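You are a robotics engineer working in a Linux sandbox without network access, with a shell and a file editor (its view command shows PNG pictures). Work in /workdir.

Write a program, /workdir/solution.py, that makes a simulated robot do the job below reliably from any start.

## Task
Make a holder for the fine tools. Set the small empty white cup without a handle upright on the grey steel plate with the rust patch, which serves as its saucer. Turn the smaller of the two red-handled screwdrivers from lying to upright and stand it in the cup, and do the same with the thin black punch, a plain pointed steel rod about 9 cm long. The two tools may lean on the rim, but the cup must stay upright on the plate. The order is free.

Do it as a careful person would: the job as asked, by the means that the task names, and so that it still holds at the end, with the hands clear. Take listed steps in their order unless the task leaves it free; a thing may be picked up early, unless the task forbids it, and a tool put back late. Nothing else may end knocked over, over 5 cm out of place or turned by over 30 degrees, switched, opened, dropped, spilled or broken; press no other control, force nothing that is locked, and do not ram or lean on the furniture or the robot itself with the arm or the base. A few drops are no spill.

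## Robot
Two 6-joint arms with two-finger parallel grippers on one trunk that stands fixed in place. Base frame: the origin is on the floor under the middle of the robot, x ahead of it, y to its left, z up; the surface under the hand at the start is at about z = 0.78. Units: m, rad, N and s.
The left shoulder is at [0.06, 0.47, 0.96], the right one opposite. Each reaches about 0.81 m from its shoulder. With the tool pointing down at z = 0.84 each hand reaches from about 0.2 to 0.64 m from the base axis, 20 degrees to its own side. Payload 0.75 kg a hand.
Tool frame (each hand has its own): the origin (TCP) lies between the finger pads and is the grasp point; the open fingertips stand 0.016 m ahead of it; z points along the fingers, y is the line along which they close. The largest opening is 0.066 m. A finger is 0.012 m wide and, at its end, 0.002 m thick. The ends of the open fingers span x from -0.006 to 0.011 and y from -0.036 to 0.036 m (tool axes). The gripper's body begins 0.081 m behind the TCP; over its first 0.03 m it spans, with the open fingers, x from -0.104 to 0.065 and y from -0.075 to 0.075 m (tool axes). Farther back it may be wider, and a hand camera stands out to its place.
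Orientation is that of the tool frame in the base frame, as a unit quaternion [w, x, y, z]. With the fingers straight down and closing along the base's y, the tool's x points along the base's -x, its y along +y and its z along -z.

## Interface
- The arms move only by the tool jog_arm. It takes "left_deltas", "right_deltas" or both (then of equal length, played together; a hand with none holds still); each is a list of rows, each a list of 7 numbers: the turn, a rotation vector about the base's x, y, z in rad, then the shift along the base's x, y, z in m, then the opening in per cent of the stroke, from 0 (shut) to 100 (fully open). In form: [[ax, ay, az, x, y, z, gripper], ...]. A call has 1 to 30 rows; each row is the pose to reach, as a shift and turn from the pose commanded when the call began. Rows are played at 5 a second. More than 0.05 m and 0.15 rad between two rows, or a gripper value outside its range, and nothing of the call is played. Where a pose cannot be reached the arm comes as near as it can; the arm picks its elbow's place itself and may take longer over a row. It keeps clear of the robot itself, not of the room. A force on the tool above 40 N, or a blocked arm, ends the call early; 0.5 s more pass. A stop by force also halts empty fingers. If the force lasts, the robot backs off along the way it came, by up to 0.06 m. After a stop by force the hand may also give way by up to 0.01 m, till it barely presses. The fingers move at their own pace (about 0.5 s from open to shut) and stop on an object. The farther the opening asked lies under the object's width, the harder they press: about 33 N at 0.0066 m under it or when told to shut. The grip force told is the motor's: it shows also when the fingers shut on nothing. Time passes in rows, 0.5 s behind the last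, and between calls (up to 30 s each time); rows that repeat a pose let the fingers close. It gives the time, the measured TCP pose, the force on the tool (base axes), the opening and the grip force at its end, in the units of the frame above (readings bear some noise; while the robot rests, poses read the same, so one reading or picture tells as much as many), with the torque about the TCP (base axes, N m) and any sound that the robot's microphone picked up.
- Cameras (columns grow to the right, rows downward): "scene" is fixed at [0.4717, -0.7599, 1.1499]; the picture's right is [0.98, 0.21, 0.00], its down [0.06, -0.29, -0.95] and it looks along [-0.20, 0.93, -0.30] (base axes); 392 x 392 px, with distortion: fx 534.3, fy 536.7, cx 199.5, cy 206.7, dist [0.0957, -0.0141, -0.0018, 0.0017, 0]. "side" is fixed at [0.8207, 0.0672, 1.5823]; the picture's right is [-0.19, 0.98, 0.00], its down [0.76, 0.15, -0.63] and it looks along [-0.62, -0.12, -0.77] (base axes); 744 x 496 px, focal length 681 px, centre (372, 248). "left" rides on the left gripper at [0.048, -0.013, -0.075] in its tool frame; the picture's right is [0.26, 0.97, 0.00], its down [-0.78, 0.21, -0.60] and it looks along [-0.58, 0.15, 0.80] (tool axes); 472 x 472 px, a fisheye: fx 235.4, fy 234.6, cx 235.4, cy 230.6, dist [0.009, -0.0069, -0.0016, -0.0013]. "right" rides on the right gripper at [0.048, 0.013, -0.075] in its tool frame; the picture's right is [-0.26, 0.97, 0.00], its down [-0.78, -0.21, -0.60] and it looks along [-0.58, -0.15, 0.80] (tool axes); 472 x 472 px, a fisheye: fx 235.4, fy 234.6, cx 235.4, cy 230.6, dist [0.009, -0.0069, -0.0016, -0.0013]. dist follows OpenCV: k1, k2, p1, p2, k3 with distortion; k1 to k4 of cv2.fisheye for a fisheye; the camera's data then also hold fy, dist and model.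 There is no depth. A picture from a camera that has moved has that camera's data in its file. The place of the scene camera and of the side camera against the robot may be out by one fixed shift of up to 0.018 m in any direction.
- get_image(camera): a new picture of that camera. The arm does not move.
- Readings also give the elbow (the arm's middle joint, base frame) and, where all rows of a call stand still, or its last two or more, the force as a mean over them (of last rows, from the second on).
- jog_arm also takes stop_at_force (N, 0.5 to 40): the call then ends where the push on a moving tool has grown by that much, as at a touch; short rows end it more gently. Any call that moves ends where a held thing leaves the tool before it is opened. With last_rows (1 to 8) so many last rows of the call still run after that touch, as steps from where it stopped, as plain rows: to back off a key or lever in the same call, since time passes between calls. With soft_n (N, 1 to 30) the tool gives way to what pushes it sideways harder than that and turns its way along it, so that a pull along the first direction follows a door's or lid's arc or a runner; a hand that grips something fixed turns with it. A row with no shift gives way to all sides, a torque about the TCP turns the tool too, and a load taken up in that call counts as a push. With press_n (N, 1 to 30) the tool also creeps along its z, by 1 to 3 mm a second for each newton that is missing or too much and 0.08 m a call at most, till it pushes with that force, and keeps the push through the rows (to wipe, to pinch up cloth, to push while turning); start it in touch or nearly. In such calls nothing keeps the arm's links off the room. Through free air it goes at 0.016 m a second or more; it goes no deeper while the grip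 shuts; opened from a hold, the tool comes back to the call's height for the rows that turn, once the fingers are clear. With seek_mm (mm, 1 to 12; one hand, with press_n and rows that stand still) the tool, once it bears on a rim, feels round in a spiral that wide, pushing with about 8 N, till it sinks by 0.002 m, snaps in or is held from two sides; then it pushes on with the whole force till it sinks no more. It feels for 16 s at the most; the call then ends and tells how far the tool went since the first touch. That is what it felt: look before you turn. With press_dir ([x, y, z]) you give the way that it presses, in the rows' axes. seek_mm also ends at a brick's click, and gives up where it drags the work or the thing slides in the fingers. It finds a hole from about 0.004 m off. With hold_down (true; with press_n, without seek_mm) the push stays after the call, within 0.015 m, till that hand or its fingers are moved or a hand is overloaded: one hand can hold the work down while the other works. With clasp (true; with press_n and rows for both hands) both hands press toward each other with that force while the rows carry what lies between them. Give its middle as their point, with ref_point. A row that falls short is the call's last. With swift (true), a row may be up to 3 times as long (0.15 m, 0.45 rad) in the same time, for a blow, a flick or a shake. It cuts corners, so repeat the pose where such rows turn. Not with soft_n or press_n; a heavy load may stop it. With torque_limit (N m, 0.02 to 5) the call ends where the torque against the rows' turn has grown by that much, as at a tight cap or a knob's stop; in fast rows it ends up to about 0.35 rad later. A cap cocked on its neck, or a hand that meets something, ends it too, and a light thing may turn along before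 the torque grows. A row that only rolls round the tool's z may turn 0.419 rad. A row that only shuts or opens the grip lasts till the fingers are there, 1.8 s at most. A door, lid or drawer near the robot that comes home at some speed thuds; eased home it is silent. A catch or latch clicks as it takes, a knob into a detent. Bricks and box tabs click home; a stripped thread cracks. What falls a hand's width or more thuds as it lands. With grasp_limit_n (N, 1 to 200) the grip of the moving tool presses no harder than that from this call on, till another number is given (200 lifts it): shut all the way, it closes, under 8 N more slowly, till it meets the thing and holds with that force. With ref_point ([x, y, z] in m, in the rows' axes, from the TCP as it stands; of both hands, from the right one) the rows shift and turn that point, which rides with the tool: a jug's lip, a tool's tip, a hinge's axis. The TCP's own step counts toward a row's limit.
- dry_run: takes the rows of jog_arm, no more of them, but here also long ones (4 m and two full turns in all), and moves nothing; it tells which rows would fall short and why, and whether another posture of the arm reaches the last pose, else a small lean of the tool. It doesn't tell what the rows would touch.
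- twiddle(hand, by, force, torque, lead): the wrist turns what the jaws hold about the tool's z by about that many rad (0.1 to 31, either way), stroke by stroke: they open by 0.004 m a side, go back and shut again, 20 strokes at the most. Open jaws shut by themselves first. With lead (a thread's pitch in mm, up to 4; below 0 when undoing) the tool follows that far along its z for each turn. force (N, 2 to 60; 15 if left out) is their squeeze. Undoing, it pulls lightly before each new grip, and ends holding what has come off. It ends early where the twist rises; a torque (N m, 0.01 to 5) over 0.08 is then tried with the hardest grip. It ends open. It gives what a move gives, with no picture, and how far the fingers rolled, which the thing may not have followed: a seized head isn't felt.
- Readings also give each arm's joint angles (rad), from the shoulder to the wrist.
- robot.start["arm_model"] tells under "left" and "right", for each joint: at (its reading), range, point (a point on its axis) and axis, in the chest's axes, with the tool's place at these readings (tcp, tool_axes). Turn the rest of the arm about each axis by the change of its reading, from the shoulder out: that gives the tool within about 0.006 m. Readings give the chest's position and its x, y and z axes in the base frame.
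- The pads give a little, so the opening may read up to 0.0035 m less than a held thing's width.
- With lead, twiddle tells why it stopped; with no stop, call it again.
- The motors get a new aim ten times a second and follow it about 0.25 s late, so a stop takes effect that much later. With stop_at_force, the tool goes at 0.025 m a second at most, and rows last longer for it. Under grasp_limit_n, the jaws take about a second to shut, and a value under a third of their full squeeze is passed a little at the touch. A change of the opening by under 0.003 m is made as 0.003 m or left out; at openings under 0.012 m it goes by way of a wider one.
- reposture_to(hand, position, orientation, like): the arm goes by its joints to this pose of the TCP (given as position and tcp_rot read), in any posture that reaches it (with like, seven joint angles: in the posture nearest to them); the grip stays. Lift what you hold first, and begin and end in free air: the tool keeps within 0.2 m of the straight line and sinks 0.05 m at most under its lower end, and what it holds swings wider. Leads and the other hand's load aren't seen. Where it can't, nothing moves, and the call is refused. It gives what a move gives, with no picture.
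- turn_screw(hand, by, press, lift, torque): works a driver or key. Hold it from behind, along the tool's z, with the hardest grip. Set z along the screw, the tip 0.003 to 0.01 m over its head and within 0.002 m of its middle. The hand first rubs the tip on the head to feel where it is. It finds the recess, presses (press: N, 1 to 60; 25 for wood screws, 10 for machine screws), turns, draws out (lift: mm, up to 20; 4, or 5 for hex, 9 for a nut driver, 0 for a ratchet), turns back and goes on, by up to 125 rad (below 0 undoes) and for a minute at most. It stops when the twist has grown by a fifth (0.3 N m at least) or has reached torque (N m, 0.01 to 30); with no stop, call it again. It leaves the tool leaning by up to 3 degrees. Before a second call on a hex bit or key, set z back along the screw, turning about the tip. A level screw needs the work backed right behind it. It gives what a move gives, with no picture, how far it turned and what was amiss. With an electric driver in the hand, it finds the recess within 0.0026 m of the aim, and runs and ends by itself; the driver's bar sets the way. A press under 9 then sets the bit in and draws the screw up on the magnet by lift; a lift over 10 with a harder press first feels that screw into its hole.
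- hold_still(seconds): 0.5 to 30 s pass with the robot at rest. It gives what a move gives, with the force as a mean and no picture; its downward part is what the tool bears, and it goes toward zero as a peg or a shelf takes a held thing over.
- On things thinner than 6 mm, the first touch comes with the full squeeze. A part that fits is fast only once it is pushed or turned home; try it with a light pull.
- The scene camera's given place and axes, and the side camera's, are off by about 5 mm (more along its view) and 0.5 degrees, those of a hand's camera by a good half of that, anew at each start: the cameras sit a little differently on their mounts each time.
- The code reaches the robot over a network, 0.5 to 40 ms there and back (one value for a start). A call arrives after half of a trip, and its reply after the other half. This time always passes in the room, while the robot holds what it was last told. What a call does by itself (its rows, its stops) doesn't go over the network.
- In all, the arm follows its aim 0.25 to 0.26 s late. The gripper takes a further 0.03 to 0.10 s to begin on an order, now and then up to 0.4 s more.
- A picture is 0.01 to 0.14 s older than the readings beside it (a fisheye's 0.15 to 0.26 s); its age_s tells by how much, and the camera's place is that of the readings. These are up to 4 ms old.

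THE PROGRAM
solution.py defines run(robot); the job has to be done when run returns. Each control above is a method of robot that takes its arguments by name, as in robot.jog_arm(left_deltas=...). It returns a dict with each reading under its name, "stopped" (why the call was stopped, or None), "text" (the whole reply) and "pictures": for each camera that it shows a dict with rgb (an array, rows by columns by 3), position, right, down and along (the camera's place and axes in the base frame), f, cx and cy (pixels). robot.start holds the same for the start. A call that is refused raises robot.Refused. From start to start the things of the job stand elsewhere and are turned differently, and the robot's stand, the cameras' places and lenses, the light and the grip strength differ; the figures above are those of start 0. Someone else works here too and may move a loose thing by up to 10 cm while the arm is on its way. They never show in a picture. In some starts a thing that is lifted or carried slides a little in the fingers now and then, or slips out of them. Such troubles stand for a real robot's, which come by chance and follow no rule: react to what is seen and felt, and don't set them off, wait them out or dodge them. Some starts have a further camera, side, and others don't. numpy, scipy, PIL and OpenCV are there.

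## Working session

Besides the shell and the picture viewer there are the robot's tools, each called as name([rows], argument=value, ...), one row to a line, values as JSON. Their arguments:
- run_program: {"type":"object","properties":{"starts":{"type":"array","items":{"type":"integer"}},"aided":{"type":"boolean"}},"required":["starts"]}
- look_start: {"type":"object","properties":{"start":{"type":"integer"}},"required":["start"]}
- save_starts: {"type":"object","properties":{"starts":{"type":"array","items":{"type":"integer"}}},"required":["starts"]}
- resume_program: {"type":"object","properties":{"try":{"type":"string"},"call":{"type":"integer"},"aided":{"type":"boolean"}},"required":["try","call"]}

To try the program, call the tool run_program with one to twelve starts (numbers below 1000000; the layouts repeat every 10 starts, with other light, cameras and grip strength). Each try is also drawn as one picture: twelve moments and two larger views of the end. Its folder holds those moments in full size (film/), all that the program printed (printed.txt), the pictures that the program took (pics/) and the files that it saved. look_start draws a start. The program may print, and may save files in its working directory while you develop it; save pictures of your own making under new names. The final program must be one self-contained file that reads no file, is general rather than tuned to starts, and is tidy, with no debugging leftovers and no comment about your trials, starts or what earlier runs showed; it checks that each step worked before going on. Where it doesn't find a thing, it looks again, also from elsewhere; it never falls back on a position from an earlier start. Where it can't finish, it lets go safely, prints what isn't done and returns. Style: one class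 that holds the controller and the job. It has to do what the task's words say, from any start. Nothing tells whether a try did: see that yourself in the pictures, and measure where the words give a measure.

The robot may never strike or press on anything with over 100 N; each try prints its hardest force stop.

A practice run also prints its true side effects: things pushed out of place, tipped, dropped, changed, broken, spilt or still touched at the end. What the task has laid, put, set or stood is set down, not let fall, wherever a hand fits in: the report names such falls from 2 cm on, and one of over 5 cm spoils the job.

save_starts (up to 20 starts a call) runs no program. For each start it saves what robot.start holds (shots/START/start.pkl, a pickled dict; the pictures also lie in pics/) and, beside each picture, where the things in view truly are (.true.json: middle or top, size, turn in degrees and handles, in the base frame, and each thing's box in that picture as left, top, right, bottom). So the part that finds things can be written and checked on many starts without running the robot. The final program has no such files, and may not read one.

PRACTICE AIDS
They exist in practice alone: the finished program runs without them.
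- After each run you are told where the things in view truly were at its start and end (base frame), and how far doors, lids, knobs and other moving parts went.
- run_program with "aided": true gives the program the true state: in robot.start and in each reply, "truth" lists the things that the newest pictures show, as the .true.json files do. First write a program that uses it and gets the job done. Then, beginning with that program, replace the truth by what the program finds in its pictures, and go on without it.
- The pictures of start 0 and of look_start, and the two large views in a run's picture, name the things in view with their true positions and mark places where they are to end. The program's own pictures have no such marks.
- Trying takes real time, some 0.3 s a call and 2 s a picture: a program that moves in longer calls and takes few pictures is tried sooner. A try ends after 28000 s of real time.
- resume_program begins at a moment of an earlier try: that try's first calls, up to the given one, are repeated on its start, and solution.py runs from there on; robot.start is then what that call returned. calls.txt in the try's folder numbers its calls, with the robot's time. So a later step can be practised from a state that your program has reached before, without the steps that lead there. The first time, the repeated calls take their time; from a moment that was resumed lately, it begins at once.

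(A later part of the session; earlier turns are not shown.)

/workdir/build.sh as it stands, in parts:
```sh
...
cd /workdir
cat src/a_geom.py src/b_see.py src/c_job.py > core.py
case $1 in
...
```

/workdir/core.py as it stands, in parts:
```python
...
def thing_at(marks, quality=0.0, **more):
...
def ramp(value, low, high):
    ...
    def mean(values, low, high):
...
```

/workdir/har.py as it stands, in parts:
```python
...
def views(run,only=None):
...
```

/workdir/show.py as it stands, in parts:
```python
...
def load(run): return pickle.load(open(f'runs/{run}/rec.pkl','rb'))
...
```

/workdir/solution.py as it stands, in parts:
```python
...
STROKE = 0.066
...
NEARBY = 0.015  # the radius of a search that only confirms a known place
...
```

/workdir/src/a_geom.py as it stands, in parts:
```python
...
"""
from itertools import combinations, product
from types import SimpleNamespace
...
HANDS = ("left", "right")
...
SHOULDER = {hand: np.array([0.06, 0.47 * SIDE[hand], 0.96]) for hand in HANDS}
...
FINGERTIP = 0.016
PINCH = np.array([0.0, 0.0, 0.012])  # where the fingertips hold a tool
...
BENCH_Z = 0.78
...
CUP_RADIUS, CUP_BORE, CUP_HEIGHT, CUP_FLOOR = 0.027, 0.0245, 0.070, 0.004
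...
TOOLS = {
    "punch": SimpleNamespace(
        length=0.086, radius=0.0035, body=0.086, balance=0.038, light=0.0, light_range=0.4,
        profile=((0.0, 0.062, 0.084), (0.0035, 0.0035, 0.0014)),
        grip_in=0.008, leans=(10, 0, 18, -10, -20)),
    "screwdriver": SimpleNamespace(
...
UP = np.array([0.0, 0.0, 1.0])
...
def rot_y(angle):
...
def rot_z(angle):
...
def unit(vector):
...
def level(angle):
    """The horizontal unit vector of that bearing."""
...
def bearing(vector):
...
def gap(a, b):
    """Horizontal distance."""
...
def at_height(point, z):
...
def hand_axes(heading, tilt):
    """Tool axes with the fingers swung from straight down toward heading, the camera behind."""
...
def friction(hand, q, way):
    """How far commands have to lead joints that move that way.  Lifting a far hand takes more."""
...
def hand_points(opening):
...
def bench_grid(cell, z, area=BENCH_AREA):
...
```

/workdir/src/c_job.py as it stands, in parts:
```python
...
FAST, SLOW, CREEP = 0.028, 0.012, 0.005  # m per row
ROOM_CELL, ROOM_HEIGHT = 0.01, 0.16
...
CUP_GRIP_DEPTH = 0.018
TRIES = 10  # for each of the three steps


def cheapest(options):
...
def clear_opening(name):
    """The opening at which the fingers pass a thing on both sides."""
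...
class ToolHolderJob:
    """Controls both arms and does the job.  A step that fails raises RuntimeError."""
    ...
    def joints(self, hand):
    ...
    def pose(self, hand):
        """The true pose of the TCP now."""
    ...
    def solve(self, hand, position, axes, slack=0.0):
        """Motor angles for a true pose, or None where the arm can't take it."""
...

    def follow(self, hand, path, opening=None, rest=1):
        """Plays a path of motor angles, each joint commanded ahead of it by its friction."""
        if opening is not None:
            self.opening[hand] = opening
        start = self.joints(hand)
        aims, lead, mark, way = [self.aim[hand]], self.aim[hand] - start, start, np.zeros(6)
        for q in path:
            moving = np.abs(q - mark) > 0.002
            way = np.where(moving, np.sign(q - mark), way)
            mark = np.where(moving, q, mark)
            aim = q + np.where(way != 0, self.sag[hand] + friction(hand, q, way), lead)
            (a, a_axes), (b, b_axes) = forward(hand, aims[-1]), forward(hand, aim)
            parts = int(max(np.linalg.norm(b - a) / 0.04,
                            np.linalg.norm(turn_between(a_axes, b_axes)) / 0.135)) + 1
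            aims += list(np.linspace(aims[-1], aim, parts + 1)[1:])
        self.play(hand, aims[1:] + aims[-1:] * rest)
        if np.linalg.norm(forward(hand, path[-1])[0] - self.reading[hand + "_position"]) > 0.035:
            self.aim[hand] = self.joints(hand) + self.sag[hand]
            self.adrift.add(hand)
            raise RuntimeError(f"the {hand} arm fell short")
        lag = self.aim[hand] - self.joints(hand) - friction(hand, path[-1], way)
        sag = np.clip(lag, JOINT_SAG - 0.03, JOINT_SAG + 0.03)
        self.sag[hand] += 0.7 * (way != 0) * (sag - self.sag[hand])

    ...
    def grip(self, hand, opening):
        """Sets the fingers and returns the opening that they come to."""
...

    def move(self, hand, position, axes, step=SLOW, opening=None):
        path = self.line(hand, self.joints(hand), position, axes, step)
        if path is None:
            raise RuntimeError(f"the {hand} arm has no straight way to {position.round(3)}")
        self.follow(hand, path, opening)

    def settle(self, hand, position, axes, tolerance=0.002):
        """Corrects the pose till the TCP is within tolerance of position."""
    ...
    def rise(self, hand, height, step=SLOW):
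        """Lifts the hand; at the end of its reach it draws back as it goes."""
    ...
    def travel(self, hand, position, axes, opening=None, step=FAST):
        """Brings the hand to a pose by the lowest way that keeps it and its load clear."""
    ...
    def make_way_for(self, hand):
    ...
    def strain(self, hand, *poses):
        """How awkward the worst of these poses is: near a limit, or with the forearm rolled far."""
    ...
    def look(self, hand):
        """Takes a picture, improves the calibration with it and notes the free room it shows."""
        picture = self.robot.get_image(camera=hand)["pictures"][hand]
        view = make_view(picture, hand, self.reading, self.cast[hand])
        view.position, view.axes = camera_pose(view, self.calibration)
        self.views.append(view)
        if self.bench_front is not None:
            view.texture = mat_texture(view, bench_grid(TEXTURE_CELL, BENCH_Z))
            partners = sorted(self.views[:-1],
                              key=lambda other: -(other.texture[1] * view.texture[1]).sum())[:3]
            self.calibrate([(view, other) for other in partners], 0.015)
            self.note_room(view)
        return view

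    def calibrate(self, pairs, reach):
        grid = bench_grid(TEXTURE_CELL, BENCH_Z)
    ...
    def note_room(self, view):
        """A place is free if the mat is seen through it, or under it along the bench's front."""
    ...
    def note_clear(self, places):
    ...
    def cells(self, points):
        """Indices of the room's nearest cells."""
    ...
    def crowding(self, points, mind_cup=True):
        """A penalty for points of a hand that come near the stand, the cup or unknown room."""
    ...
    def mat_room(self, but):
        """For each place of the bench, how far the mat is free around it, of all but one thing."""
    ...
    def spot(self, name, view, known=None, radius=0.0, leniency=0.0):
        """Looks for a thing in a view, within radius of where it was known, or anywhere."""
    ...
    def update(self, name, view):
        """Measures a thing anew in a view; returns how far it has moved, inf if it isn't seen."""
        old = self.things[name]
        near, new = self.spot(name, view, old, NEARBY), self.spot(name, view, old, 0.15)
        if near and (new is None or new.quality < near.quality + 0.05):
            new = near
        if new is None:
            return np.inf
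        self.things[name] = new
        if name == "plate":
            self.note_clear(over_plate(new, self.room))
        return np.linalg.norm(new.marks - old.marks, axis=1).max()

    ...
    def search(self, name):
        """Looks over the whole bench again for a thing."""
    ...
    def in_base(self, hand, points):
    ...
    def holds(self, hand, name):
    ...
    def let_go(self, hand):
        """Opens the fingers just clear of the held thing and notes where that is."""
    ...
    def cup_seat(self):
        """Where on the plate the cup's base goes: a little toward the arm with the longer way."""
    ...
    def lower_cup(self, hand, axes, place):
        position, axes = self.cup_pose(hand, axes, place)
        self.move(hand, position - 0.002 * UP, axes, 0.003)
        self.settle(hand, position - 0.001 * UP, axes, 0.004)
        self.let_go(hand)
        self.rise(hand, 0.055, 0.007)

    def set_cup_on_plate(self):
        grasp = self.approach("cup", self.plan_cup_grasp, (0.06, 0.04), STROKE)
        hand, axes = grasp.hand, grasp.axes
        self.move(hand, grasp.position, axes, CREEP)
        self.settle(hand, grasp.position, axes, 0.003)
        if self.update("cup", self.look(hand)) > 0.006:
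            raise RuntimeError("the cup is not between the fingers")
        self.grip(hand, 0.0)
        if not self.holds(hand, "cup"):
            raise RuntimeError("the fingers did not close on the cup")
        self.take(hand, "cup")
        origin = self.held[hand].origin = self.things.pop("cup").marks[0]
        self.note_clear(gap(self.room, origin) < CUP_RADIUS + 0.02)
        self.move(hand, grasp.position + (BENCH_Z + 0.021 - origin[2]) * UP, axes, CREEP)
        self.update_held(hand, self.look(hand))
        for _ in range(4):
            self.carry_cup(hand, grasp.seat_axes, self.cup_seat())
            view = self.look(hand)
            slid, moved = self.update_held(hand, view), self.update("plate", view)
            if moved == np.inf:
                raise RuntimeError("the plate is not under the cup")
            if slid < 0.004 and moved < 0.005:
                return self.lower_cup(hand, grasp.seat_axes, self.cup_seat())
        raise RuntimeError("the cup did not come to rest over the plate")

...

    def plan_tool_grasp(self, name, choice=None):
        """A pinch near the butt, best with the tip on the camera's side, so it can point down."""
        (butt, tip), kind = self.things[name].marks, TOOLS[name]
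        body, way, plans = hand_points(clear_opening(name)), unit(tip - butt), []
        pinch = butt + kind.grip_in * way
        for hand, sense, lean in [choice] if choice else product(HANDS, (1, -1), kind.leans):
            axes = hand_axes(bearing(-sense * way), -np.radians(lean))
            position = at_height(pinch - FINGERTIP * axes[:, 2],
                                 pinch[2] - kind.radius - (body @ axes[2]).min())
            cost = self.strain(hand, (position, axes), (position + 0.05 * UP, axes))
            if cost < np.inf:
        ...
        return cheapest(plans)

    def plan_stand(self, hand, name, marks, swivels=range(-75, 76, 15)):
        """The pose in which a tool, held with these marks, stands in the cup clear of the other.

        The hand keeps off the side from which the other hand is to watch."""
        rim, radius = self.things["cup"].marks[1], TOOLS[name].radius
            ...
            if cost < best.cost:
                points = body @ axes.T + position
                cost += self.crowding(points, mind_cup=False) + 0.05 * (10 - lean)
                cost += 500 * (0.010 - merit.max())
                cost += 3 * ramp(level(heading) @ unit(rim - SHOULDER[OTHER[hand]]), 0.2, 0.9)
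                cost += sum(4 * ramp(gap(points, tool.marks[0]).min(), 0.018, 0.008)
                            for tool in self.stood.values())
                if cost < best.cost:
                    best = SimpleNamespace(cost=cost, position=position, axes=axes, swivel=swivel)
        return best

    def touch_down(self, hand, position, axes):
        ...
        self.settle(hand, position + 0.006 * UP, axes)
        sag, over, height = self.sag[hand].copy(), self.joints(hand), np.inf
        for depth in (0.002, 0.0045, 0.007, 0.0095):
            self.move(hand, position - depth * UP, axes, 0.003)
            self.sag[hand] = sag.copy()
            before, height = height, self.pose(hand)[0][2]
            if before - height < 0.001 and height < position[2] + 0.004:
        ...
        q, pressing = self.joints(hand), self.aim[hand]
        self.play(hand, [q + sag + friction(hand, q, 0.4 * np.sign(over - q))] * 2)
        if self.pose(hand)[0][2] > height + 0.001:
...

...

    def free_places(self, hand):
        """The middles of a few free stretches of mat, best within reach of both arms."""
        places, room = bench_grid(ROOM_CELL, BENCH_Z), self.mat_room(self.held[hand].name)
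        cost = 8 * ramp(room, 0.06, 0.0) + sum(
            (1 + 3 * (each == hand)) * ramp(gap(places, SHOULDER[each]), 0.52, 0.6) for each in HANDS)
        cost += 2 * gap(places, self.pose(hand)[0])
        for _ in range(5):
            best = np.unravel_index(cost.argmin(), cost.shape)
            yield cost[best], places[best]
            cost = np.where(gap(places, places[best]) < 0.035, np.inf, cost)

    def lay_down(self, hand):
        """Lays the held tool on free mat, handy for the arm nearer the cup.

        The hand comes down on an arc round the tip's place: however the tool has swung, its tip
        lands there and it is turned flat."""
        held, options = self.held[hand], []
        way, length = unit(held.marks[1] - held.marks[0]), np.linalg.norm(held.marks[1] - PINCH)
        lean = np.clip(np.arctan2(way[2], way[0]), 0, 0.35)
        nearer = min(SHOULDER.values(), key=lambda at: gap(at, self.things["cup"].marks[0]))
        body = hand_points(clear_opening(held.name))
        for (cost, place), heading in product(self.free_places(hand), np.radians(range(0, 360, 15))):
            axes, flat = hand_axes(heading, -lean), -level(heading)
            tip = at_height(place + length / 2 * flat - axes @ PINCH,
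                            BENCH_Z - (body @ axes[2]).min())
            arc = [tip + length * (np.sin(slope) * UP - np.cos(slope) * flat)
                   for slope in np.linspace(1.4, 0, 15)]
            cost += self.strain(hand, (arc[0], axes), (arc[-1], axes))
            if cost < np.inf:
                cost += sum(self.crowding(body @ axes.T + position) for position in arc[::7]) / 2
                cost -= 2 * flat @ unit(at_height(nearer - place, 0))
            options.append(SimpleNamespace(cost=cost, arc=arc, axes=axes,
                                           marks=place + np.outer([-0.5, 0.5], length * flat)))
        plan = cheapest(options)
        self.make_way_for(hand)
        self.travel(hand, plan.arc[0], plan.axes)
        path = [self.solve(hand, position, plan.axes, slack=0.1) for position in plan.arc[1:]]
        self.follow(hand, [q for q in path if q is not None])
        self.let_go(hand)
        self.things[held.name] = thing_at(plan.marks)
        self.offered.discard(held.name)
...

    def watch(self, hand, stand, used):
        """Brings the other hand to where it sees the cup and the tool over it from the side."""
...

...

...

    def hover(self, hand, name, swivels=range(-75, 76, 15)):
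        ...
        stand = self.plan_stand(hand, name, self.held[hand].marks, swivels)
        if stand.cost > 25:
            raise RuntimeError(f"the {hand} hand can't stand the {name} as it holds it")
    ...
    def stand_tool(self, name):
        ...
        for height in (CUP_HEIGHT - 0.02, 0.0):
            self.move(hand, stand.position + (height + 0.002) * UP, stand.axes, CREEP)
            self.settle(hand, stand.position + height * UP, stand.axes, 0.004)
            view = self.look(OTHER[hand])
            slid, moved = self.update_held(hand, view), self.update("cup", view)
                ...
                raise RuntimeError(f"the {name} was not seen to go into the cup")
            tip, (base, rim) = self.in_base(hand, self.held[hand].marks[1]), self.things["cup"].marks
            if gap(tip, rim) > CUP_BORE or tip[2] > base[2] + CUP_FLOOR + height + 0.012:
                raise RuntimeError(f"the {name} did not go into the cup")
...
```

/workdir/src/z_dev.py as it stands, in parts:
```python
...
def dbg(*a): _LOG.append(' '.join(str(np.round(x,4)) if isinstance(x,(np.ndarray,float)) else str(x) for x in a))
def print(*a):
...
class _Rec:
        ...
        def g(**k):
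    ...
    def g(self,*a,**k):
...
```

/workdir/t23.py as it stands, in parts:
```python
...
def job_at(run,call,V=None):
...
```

```bash
cd /workdir; cp -r src src_011; python3 - <<'E'
import re
p='src/c_job.py'; s=open(p).read()
a=s.index('    def plan_tool_grasp('); b=s.index('    def plan_stand(')
s=s[:a]+'''    def pinch(self, name, marks, hand, lean, skew=0):
        """A pinch near the butt of a lying tool, the tip on the camera's side so it can point down.

        The hand leans back over the tool.  Fingers set askew turn the tool as they close."""
        kind, body = TOOLS[name], hand_points(clear_opening(name))
        way = unit(marks[1] - marks[0])
        place = marks[0] + kind.grip_in * way
        axes = hand_axes(bearing(-way) + np.radians(skew), -np.radians(lean))
        position = at_height(place - FINGERTIP * axes[:, 2],
                             place[2] - kind.radius - (body @ axes[2]).min())
        cost = self.strain(hand, (position, axes), (position + 0.05 * UP, axes))
        if cost < np.inf:
            cost += 3 * self.crowding(body @ axes.T + position)
            cost += 0.7 * kind.leans.index(lean) + 0.3 * abs(skew)
        return SimpleNamespace(
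            cost=cost, hand=hand, position=position, axes=axes, choice=(hand, lean, skew),
            marks=place + (marks - place) @ rot_z(np.radians(skew)).T)

    def cost_to_stand(self, name, hand, lean):
        """What it takes to stand a tool after such a pinch; at worst it has to be taken anew."""
        kind = TOOLS[name]
        marks = PINCH + np.outer(np.array([0, kind.length]) - kind.grip_in,
                                 rot_y(-np.radians(lean))[:, 0])
        return min(self.plan_stand(hand, name, marks).cost, REGRASP_COST)

    def plan_tool_grasp(self, name, choice=None):
        plans, to_stand = [], cache(partial(self.cost_to_stand, name))
        for hand, lean, skew in [choice] if choice else product(HANDS, TOOLS[name].leans, SKEWS):
            plans.append(self.pinch(name, self.things[name].marks, hand, lean, skew))
            if plans[-1].cost < np.inf:
                plans[-1].cost += to_stand(hand, lean)
        return cheapest(plans)

'''+s[b:]
s=s.replace('''        The hand keeps off the side from which the other hand is to watch."""''','''        The fingers stay just over the rim, and off the side from which the other hand watches."""''')
s=s.replace('''                points = body @ axes.T + position
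                cost += self.crowding(points, mind_cup=False) + 0.05 * (10 - lean)
                cost += 500 * (0.010 - merit.max())
''','''                points = body @ axes.T + position
                short = (rim[2] + 0.002 - points[gap(points, rim) < CUP_RADIUS + 0.008, 2]).max(
                    initial=0)
                position, points = position + short * UP, points + short * UP
                cost += self.crowding(points, mind_cup=False) + 0.05 * (10 - lean)
                cost += 500 * (0.010 - merit.max()) + (400 * short if short < 0.009 else np.inf)
''')
s=s.replace('''                    best = SimpleNamespace(cost=cost, position=position, axes=axes, swivel=swivel)
''','''                    best = SimpleNamespace(cost=cost, position=position, axes=axes, swivel=swivel,
                                           foot=position + axes @ marks[1])
''')
s=s.replace("if stand.cost > 25:","if stand.cost >= REGRASP_COST:")
s=s.replace("TRIES = 10  # for each of the three steps\n","SKEWS = (0, -13, 13)  # degrees; they bridge the headings that the wrist can't roll to\nREGRASP_COST = 25\nTRIES = 10  # for each of the three steps\n")
# follow: learn flag
s=s.replace('''    def follow(self, hand, path, opening=None, rest=1):
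        """Plays a path of motor angles, each joint commanded ahead of it by its friction."""''','''    def follow(self, hand, path, opening=None, free=True):
        """Plays a path of motor angles, each joint commanded ahead of it by its friction.

        If it ends in free air, what the joints then lag is made up for from there on."""''')
s=s.replace("aims[1:] + aims[-1:] * rest","aims[1:] + aims[-1:]")
s=s.replace("self.sag[hand] += 0.7 * (way != 0) * (sag - self.sag[hand])","self.sag[hand] += 0.7 * free * (way != 0) * (sag - self.sag[hand])")
s=s.replace('''    def move(self, hand, position, axes, step=SLOW, opening=None):''','''    def move(self, hand, position, axes, step=SLOW, free=True):''')
s=s.replace('''            raise RuntimeError(f"the {hand} arm has no straight way to {position.round(3)}")
        self.follow(hand, path, opening)''','''            raise RuntimeError(f"the {hand} arm has no straight way to {position.round(3)}")
        self.follow(hand, path, free=free)''')
s=s.replace('''        self.move(hand, position - 0.002 * UP, axes, 0.003)
        self.settle(hand, position - 0.001 * UP, axes, 0.004)
''','''        self.move(hand, position - 0.002 * UP, axes, 0.003, free=False)
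        if self.pose(hand)[0][2] > position[2] + 0.003:
            self.move(hand, position - 0.006 * UP, axes, 0.003, free=False)
''')
s=s.replace('''        sag, over, height = self.sag[hand].copy(), self.joints(hand), np.inf
''','''        over, height = self.joints(hand), np.inf
''')
s=s.replace('''            self.move(hand, position - depth * UP, axes, 0.003)
            self.sag[hand] = sag.copy()
''','''            self.move(hand, position - depth * UP, axes, 0.003, free=False)
''')
s=s.replace("[q + sag + friction(hand, q, 0.4 * np.sign(over - q))]","[q + self.sag[hand] + friction(hand, q, 0.4 * np.sign(over - q))]")
s=s.replace('''        self.grip(hand, 0.0)
        if not self.holds(hand, name) or self.update(name, self.look(hand)) > 0.009:''','''        self.grip(hand, 0.0)
        self.things[name].marks = grasp.marks
        if not self.holds(hand, name) or self.update(name, self.look(hand)) > 0.009:''')
s=s.replace('''            self.move(hand, stand.position + (height + 0.002) * UP, stand.axes, CREEP)
            self.settle(hand, stand.position + height * UP, stand.axes, 0.004)
''','''            self.move(hand, stand.position + (height + 0.001) * UP, stand.axes, CREEP, height > 0)
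''')
s=s.replace('''            tip, (base, rim) = self.in_base(hand, self.held[hand].marks[1]), self.things["cup"].marks
            if gap(tip, rim) > CUP_BORE or tip[2] > base[2] + CUP_FLOOR + height + 0.012:''','''            tip, rim = self.in_base(hand, self.held[hand].marks[1]), self.things["cup"].marks[1]
            if gap(tip, rim) > CUP_BORE or tip[2] > stand.foot[2] + height + 0.011:''')
open(p,'w').write(s)
p='src/a_geom.py'; s=open(p).read()
s=s.replace("from itertools import","from functools import cache, partial\nfrom itertools import")
open(p,'w').write(s)
E
grep -n "self.move(.*opening\|self.move(.*STROKE\|rest=" src/c_job.py; python3 --version; diff <(grep -n "stand.position + (height" src_010/c_job.py) /dev/null; ./build.sh dev
python3 - <<'E'
import json,glob
for s in range(10):
    T={}
    for f in glob.glob(f'shots/{s}/**/*.true.json',recursive=True):
        d=json.load(open(f)); d=d if isinstance(d,list) else d.get('things',d)
        for t in d: T[t['name']]=t
    print(s,[(n[:6],T[n].get('centre',T[n].get('top'))[:2],[T[n][k] for k in T[n] if 'turn' in k or 'yaw' in k]) for n in ('soap cup','steel plate','centre punch','small screwdriver') if n in T])
E
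```

```text
Python 3.13.15
0 [('soap c', [0.462, -0.246], [119.0]), ('steel ', [0.465, -0.08], [-90.0]), ('centre', [0.355, -0.034], [145.0]), ('small ', [0.389, 0.256], [-128.0])]
1 [('soap c', [0.42, -0.247], [174.0]), ('steel ', [0.435, -0.133], [168.0]), ('centre', [0.283, -0.109], [140.0]), ('small ', [0.389, 0.256], [-128.0])]
2 [('soap c', [0.385, -0.104], [24.0]), ('steel ', [0.512, -0.092], [-81.0]), ('centre', [0.332, 0.008], [-108.0]), ('small ', [0.439, 0.256], [-128.0])]
3 [('soap c', [0.35, -0.239], [129.0]), ('steel ', [0.458, -0.101], [94.0]), ('centre', [0.271, 0.111], [84.0]), ('small ', [0.389, 0.256], [-128.0])]
4 [('soap c', [0.468, -0.328], [-177.0]), ('steel ', [0.505, -0.169], [-101.0]), ('centre', [0.346, -0.046], [-18.0]), ('small ', [0.439, 0.206], [-128.0])]
5 [('soap c', [0.445, -0.146], [27.0]), ('steel ', [0.465, -0.03], [-90.0]), ('centre', [0.316, 0.115], [108.0]), ('small ', [0.389, 0.306], [-128.0])]
6 [('soap c', [0.338, -0.336], [101.0]), ('steel ', [0.355, -0.186], [-130.0]), ('centre', [0.293, 0.114], [115.0]), ('small ', [0.389, 0.206], [-128.0])]
7 [('soap c', [0.314, -0.157], [50.0]), ('steel ', [0.448, -0.084], [96.0]), ('centre', [0.311, 0.068], [-179.0]), ('small ', [0.389, 0.256], [-128.0])]
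8 [('soap c', [0.34, -0.296], [162.0]), ('steel ', [0.397, -0.176], [82.0]), ('centre', [0.317, -0.003], [-17.0]), ('small ', [0.389, 0.206], [-128.0])]
9 [('soap c', [0.446, -0.241], [-148.0]), ('steel ', [0.457, -0.097], [0.0]), ('centre', [0.3, -0.027], [-93.0]), ('small ', [0.389, 0.256], [-128.0])]
```

```bash
cd /workdir; python3 - <<'E'
p='src/c_job.py'; s=open(p).read()
a=s.index('    def free_places('); b=s.index('    def watch(')
s=s[:a]+'''    def free_places(self, hand):
        """The middles of some free stretches of mat, best within reach of both arms, with costs."""
        places, room = bench_grid(ROOM_CELL, BENCH_Z), self.mat_room(self.held[hand].name)
        cost = 8 * ramp(room, 0.06, 0.0) + 2 * gap(places, self.pose(hand)[0])
        order = cost + sum(3 * ramp(gap(places, SHOULDER[each]), 0.52, 0.62) for each in HANDS)
        for _ in range(12):
            best = np.unravel_index(order.argmin(), order.shape)
            yield cost[best], places[best]
            order[gap(places, places[best]) < 0.03] = np.inf

    def plan_lay_down(self, hand):
        """Where and how to lay the held tool on free mat, so that it is handy to take again.

        The hand comes down on an arc round the tip's place: however the tool has swung, its tip
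        lands there and it is turned flat."""
        held, plans = self.held[hand], []
        kind, body = TOOLS[held.name], hand_points(clear_opening(held.name))
        way, length = unit(held.marks[1] - held.marks[0]), np.linalg.norm(held.marks[1] - PINCH)
        lean = np.clip(np.arctan2(way[2], way[0]), -0.35, 0.35)
        to_stand = {choice: self.cost_to_stand(held.name, *choice)
                    for choice in product(HANDS, kind.leans[:3])}
        for (cost, place), heading in product(self.free_places(hand), np.radians(range(0, 360, 15))):
            axes, flat = hand_axes(heading, -lean), -level(heading)
            marks = place + kind.radius * UP + np.outer([-0.5, 0.5], kind.length * flat)
            tip = at_height(marks[1] - axes @ PINCH, BENCH_Z - (body @ axes[2]).min())
            arc = [tip + length * (np.sin(slope) * UP - np.cos(slope) * flat)
                   for slope in np.linspace(1.4, 0, 15)]
            cost += self.strain(hand, (arc[0], axes), (arc[-1], axes))
            if cost < np.inf:
                cost += sum(self.crowding(body @ axes.T + position) for position in arc[::7])
                cost += min(2 * REGRASP_COST, *[self.pinch(held.name, marks, *choice).cost + more
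                                                for choice, more in to_stand.items()])
            plans.append(SimpleNamespace(cost=cost, arc=arc, axes=axes, marks=marks))
        return cheapest(plans)

    def lay_down(self, hand):
        name, plan = self.held[hand].name, self.plan_lay_down(hand)
        self.make_way_for(hand)
        self.travel(hand, plan.arc[0], plan.axes)
        path = [self.solve(hand, position, plan.axes, slack=0.1) for position in plan.arc[1:]]
        self.follow(hand, [q for q in path if q is not None], free=False)
        self.let_go(hand)
        self.things[name] = thing_at(plan.marks)
        self.offered.discard(name)
        self.rise(hand, 0.05)

'''+s[b:]
# bounded memory
s=s.replace('''            self.note_room(view)
        return view
''','''            self.note_room(view)
            del self.views[10:-25], self.ties[50:-75]
        return view
''')
open(p,'w').write(s)
E
./build.sh dev; cat > t34.py <<'E'
# Monte Carlo of tool grasps
from har import *
from t23 import job_at
import sys,core,collections
rng=np.random.default_rng(1)
name=os.environ.get('T','punch')
if os.environ.get('L'): TOOLS[name].leans=eval(os.environ['L'])
for run in sys.argv[1:]:
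    j,calls=job_at(run,20); tr={t['name']:t for t in j.robot.start['truth']}
    for n in ('soap cup','steel plate'): j.note_clear(gap(j.room,np.array(tr[n]['centre']))<0.06)
    j.things={'plate':thing_at([[*tr['steel plate']['centre'][:2],0.788]],axes=np.eye(3))}; seat=j.cup_seat(); j.things['cup']=thing_at([seat,seat+0.07*UP])
    out=[]; t0=time.time()
    while len(out)<80:
        c=np.r_[rng.uniform(j.bench_front,j.bench_front+0.16),rng.uniform(-0.38,0.3),0.7835]; w=level(rng.uniform(0,6.28)); m=c+np.outer([-0.043,0.043],w)
        if m[:,0].min()<j.bench_front or gap(np.linspace(*m,5),seat).min()<0.07 or not j.seen_mat[j.cells(np.linspace(*m,5))[:2]].all(): continue
        j.things[name]=thing_at(m); g=j.plan_tool_grasp(name)
        cr=j.crowding(hand_points(0.021)@g.axes.T+g.position) if g.cost<np.inf else 0
        out.append((float(g.cost),float(cr),c[:2].round(2).tolist(),int(np.degrees(bearing(w))),g.choice))
    print(run,'front',round(j.bench_front,3),'cost pct',np.percentile([min(o[0],99) for o in out],[50,75,90,100]).round(1),'relay',sum(o[0]>=25 for o in out),'s/plan',round((time.time()-t0)/80,2),dict(collections.Counter(o[4][1:] for o in out)))
    print('   crowded',[(round(o[1],1),)+o[2:] for o in sorted(out,key=lambda o:-o[1])[:3]])
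    print('   worst',[(round(o[0],1),)+o[2:] for o in sorted(out,key=lambda o:-o[0])[:3]])
E
(python3 t34.py 010_start1 010_start4 010_start6 2>&1 | cut -c1-260 | head -12) & (sleep 1; L="(10,0,18)" python3 t34.py 010_start1 010_start4 010_start6 2>&1 | cut -c1-260 | head -12 > my/o2.txt); wait; echo; cat my/o2.txt
```

```text
010_start1 front 0.265 cost pct [ 3.1  5.5  8.5 30.1] relay 3 s/plan 0.06 {(10, 0): 63, (0, 0): 11, (0, -13): 1, (18, 0): 1, (18, -13): 1, (10, 13): 2, (-20, 0): 1}
   crowded [(8.6, [0.42, 0.11], -165, ('left', 0, 0)), (7.2, [0.42, 0.06], -149, ('left', 0, 0)), (5.0, [0.35, -0.05], -165, ('right', 10, 0))]
   worst [(30.1, [0.42, 0.11], -165, ('left', 0, 0)), (28.3, [0.34, -0.09], -152, ('right', -20, 0)), (26.1, [0.42, 0.06], -149, ('left', 0, 0))]
010_start4 front 0.314 cost pct [ 6.4 18.  31.9 85.9] relay 12 s/plan 0.05 {(10, 0): 46, (-10, 0): 1, (0, 0): 8, (18, 0): 7, (18, -13): 1, (-20, 13): 1, (10, -13): 4, (18, 13): 4, (10, 13): 2, (-20, 0): 3, (0, -13): 2, (-20, -13): 1}
   crowded [(25.3, [0.45, -0.1], 53, ('right', 18, 0)), (23.6, [0.45, 0.26], -14, ('left', 18, 13)), (17.3, [0.45, 0.24], -132, ('left', 18, -13))]
   worst [(85.9, [0.45, 0.25], -23, ('left', -20, 13)), (82.9, [0.45, 0.26], -14, ('left', 18, 13)), (81.0, [0.45, -0.1], 53, ('right', 18, 0))]
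010_start6 front 0.266 cost pct [ 4.6 10.6 32.6 98. ] relay 10 s/plan 0.05 {(10, 0): 46, (0, 0): 21, (0, -13): 1, (-20, -13): 2, (10, 13): 2, (10, -13): 2, (-20, 0): 2, (18, 13): 2, (0, 13): 1, (18, 0): 1}
   crowded [(30.4, [0.36, -0.27], -24, ('right', 18, 13)), (16.9, [0.41, 0.25], -36, ('left', -20, -13)), (12.4, [0.42, 0.24], -54, ('left', -20, 0))]
   worst [(98.0, [0.36, -0.27], -24, ('right', 18, 13)), (85.0, [0.41, 0.25], -36, ('left', -20, -13)), (66.8, [0.42, 0.24], -54, ('left', -20, 0))]

010_start1 front 0.265 cost pct [ 3.1  5.5  8.5 35.5] relay 3 s/plan 0.03 {(10, 0): 63, (0, 0): 11, (0, -13): 1, (18, 0): 1, (18, -13): 1, (10, 13): 3}
   crowded [(10.1, [0.34, -0.09], -152, ('right', 10, 13)), (8.6, [0.42, 0.11], -165, ('left', 0, 0)), (7.2, [0.42, 0.06], -149, ('left', 0, 0))]
   worst [(35.5, [0.34, -0.09], -152, ('right', 10, 13)), (30.1, [0.42, 0.11], -165, ('left', 0, 0)), (26.1, [0.42, 0.06], -149, ('left', 0, 0))]
010_start4 front 0.314 cost pct [ 6.4 18.  52.1 99. ] relay 12 s/plan 0.03 {(10, 0): 49, (0, 0): 9, (18, 0): 7, (18, -13): 1, (10, 13): 4, (10, -13): 4, (18, 13): 4, (0, -13): 2}
   crowded [(25.3, [0.45, -0.1], 53, ('right', 18, 0)), (25.2, [0.45, 0.25], -23, ('left', 10, 13)), (23.6, [0.45, 0.26], -14, ('left', 18, 13))]
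   worst [(inf, [0.45, 0.04], -175, ('left', 10, 0)), (inf, [0.47, 0.02], -152, ('left', 10, 0)), (inf, [0.47, 0.07], 109, ('left', 10, 0))]
010_start6 front 0.266 cost pct [ 4.6 10.6 36.9 99. ] relay 10 s/plan 0.03 {(10, 0): 47, (0, 0): 22, (0, -13): 2, (18, -13): 1, (10, 13): 2, (10, -13): 2, (18, 13): 2, (0, 13): 1, (18, 0): 1}
   crowded [(30.4, [0.36, -0.27], -24, ('right', 18, 13)), (29.3, [0.41, 0.25], -36, ('left', 0, -13)), (27.7, [0.42, 0.24], -54, ('left', 0, 0))]
   worst [(inf, [0.43, 0.06], 140, ('left', 10, 0)), (98.0, [0.36, -0.27], -24, ('right', 18, 13)), (97.9, [0.41, 0.25], -36, ('left', 0, -13))]
```

```bash
cd /workdir; python3 - <<'E'
import glob,re,numpy as np
rows=[]
for f in sorted(glob.glob('runs/01[01]_*/dbg.txt')+glob.glob('runs/009_*/dbg.txt')):
    if '011_start20' in f or '011_start24' in f: continue
    L=open(f).read().split('\n'); op=None
    for i,l in enumerate(L):
        m=re.match(r"\d+ look .* op (\S+)",l)
        if m: op=float(m[1])
        m=re.match(r"\s+find_lying_tool \['(\w+)', 0.015\] \(([-\d.]+), (.*)\)",l)
        if m:
            u=L[i+2]; t=re.search(r'truth (\[.*\])',u)
            if not t: continue
            mid=np.mean(eval(m[3]),0); d=np.linalg.norm((mid-eval(t[1]))[:2])
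            rows.append((m[1],'open' if op>0.05 else 'low' if op>0.015 else 'shut',float(m[2]),d,f[5:16],u.split()[0]))
for n in('punch','screwdriver'):
    for k in('open','low','shut'):
        R=[r for r in rows if r[0]==n and r[1]==k]
        print(n,k,len(R),'true',sorted(r[2] for r in R if r[3]<0.012)[:8],'false',[(r[2],round(r[3],3))+r[4:] for r in sorted(R,key=lambda r:-r[2]) if r[3]>=0.012][:5])
E
```

```text
punch open 131 true [0.61, 0.62, 0.64, 0.65, 0.65, 0.66, 0.66, 0.67] false [(0.75, np.float64(0.379), '009_start0/', '498'), (0.64, np.float64(0.378), '009_start0/', '382'), (0.64, np.float64(0.191), '010_start3/', '76'), (0.61, np.float64(0.379), '009_start0/', '410'), (0.61, np.float64(0.378), '009_start0/', '453')]
punch low 30 true [0.68, 0.69, 0.69, 0.69, 0.71, 0.74, 0.75, 0.76] false []
punch shut 25 true [0.42, 0.6, 0.65, 0.66, 0.8, 0.85, 0.86, 0.87] false []
screwdriver open 32 true [0.82, 0.84, 0.85, 0.85, 0.86, 0.87, 0.89, 0.9] false [(-1.14, np.float64(0.084), '009_start12', '82'), (-1.15, np.float64(0.065), '009_start12', '77'), (-1.15, np.float64(0.08), '009_start12', '80')]
screwdriver low 22 true [0.85, 0.85, 0.86, 0.88, 0.9, 0.91, 0.92, 0.92] false []
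screwdriver shut 22 true [0.81, 0.83, 0.83, 0.85, 0.86, 0.87, 0.9, 0.9] false []
```

```bash
cd /workdir; python3 - <<'E'
p='src/c_job.py'; s=open(p).read()
s=s.replace('''        old = self.things[name]
        near, new = self.spot(name, view, old, NEARBY), self.spot(name, view, old, 0.15)
''','''        old, between_fingers = self.things[name], name in TOOLS and self.opening[view.hand] < STROKE
        near = self.spot(name, view, old, NEARBY, leniency=0.22 * between_fingers)
        new = self.spot(name, view, old, 0.15)
''')
open(p,'w').write(s)
E
cat > src/z_force.py <<'E'
# forced detours, keyed on the layout
_ptg=ToolHolderJob.plan_tool_grasp; _ps=ToolHolderJob.plan_stand; _ld=ToolHolderJob.lay_down; _LAID=set()
def _mode(s):
    c=[t for t in s.robot.start['truth'] if t['name']=='steel plate'][0]['centre']
    return {(0.465,-0.08):(10,13),(0.457,-0.097):(-10,0),(0.505,-0.169):'relay',(0.355,-0.186):'relay',(0.435,-0.133):(-20,0)}.get(tuple(c[:2]))
def plan_tool_grasp(s,name,choice=None):
    m=_mode(s)
    if choice is None and name not in _LAID and isinstance(m,tuple) and (name=='punch' or m[0]>0):
        o=cheapest(_ptg(s,name,(h,)+m) for h in HANDS)
        if o.cost<40: return o
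    return _ptg(s,name,choice)
def plan_stand(s,hand,*a,**k):
    if _mode(s)=='relay' and hand=='left': return SimpleNamespace(cost=np.inf)
    return _ps(s,hand,*a,**k)
def lay_down(s,hand):
    _LAID.add(s.held[hand].name); _ld(s,hand)
ToolHolderJob.plan_tool_grasp=plan_tool_grasp; ToolHolderJob.plan_stand=plan_stand; ToolHolderJob.lay_down=lay_down
TRIES=4
E
cat > t35.py <<'E'
# offline lay-down plans for a relay
from har import *
from t23 import job_at
import sys
for run,call in (('011_start24',96),):
    j,calls=job_at(run,call); tr={t['name']:t for t in j.robot.start['truth']}
    j.things={'plate':thing_at([[*tr['steel plate']['centre'][:2],0.788]],axes=np.eye(3))}; seat=j.cup_seat(); j.things['cup']=thing_at([seat,seat+0.07*UP])
    ps=j.plan_stand; j.plan_stand=lambda h,*a,**k: SimpleNamespace(cost=np.inf) if h=='left' else ps(h,*a,**k)
    j.held['left']=thing_at(PINCH+np.outer([-0.009,0.079],rot_y(-0.35)[:,0]),name='screwdriver')
    t=time.time(); p=j.plan_lay_down('left'); print(p.cost,p.marks,time.time()-t, [(round(c,1),q[:2].round(2).tolist()) for c,q in j.free_places('left')])
    j.things['screwdriver']=thing_at(p.marks); g=j.plan_tool_grasp('screwdriver'); print(g.cost,g.choice)
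E
./build.sh dev; python3 t35.py | cut -c1-400; cat src/z_force.py >> solution.py
```

```text
1.7462558925705869 [[0.3375 0.0186 0.786 ]
 [0.4225 0.0414 0.786 ]] 0.21824002265930176 [(np.float64(0.4), [0.37, 0.0]), (np.float64(0.4), [0.37, -0.03]), (np.float64(0.3), [0.38, 0.03]), (np.float64(0.5), [0.37, -0.06]), (np.float64(0.5), [0.4, -0.08]), (np.float64(0.5), [0.37, -0.09]), (np.float64(0.7), [0.37, 0.22]), (np.float64(0.7), [0.37, 0.13]), (np.float64(0.8), [0.38, -0.21]), (np.float64(0.8), [0.4, -0.24]), (np.float64(0.8), [0.
1.1543364580144297 ('right', 20, 0)
```

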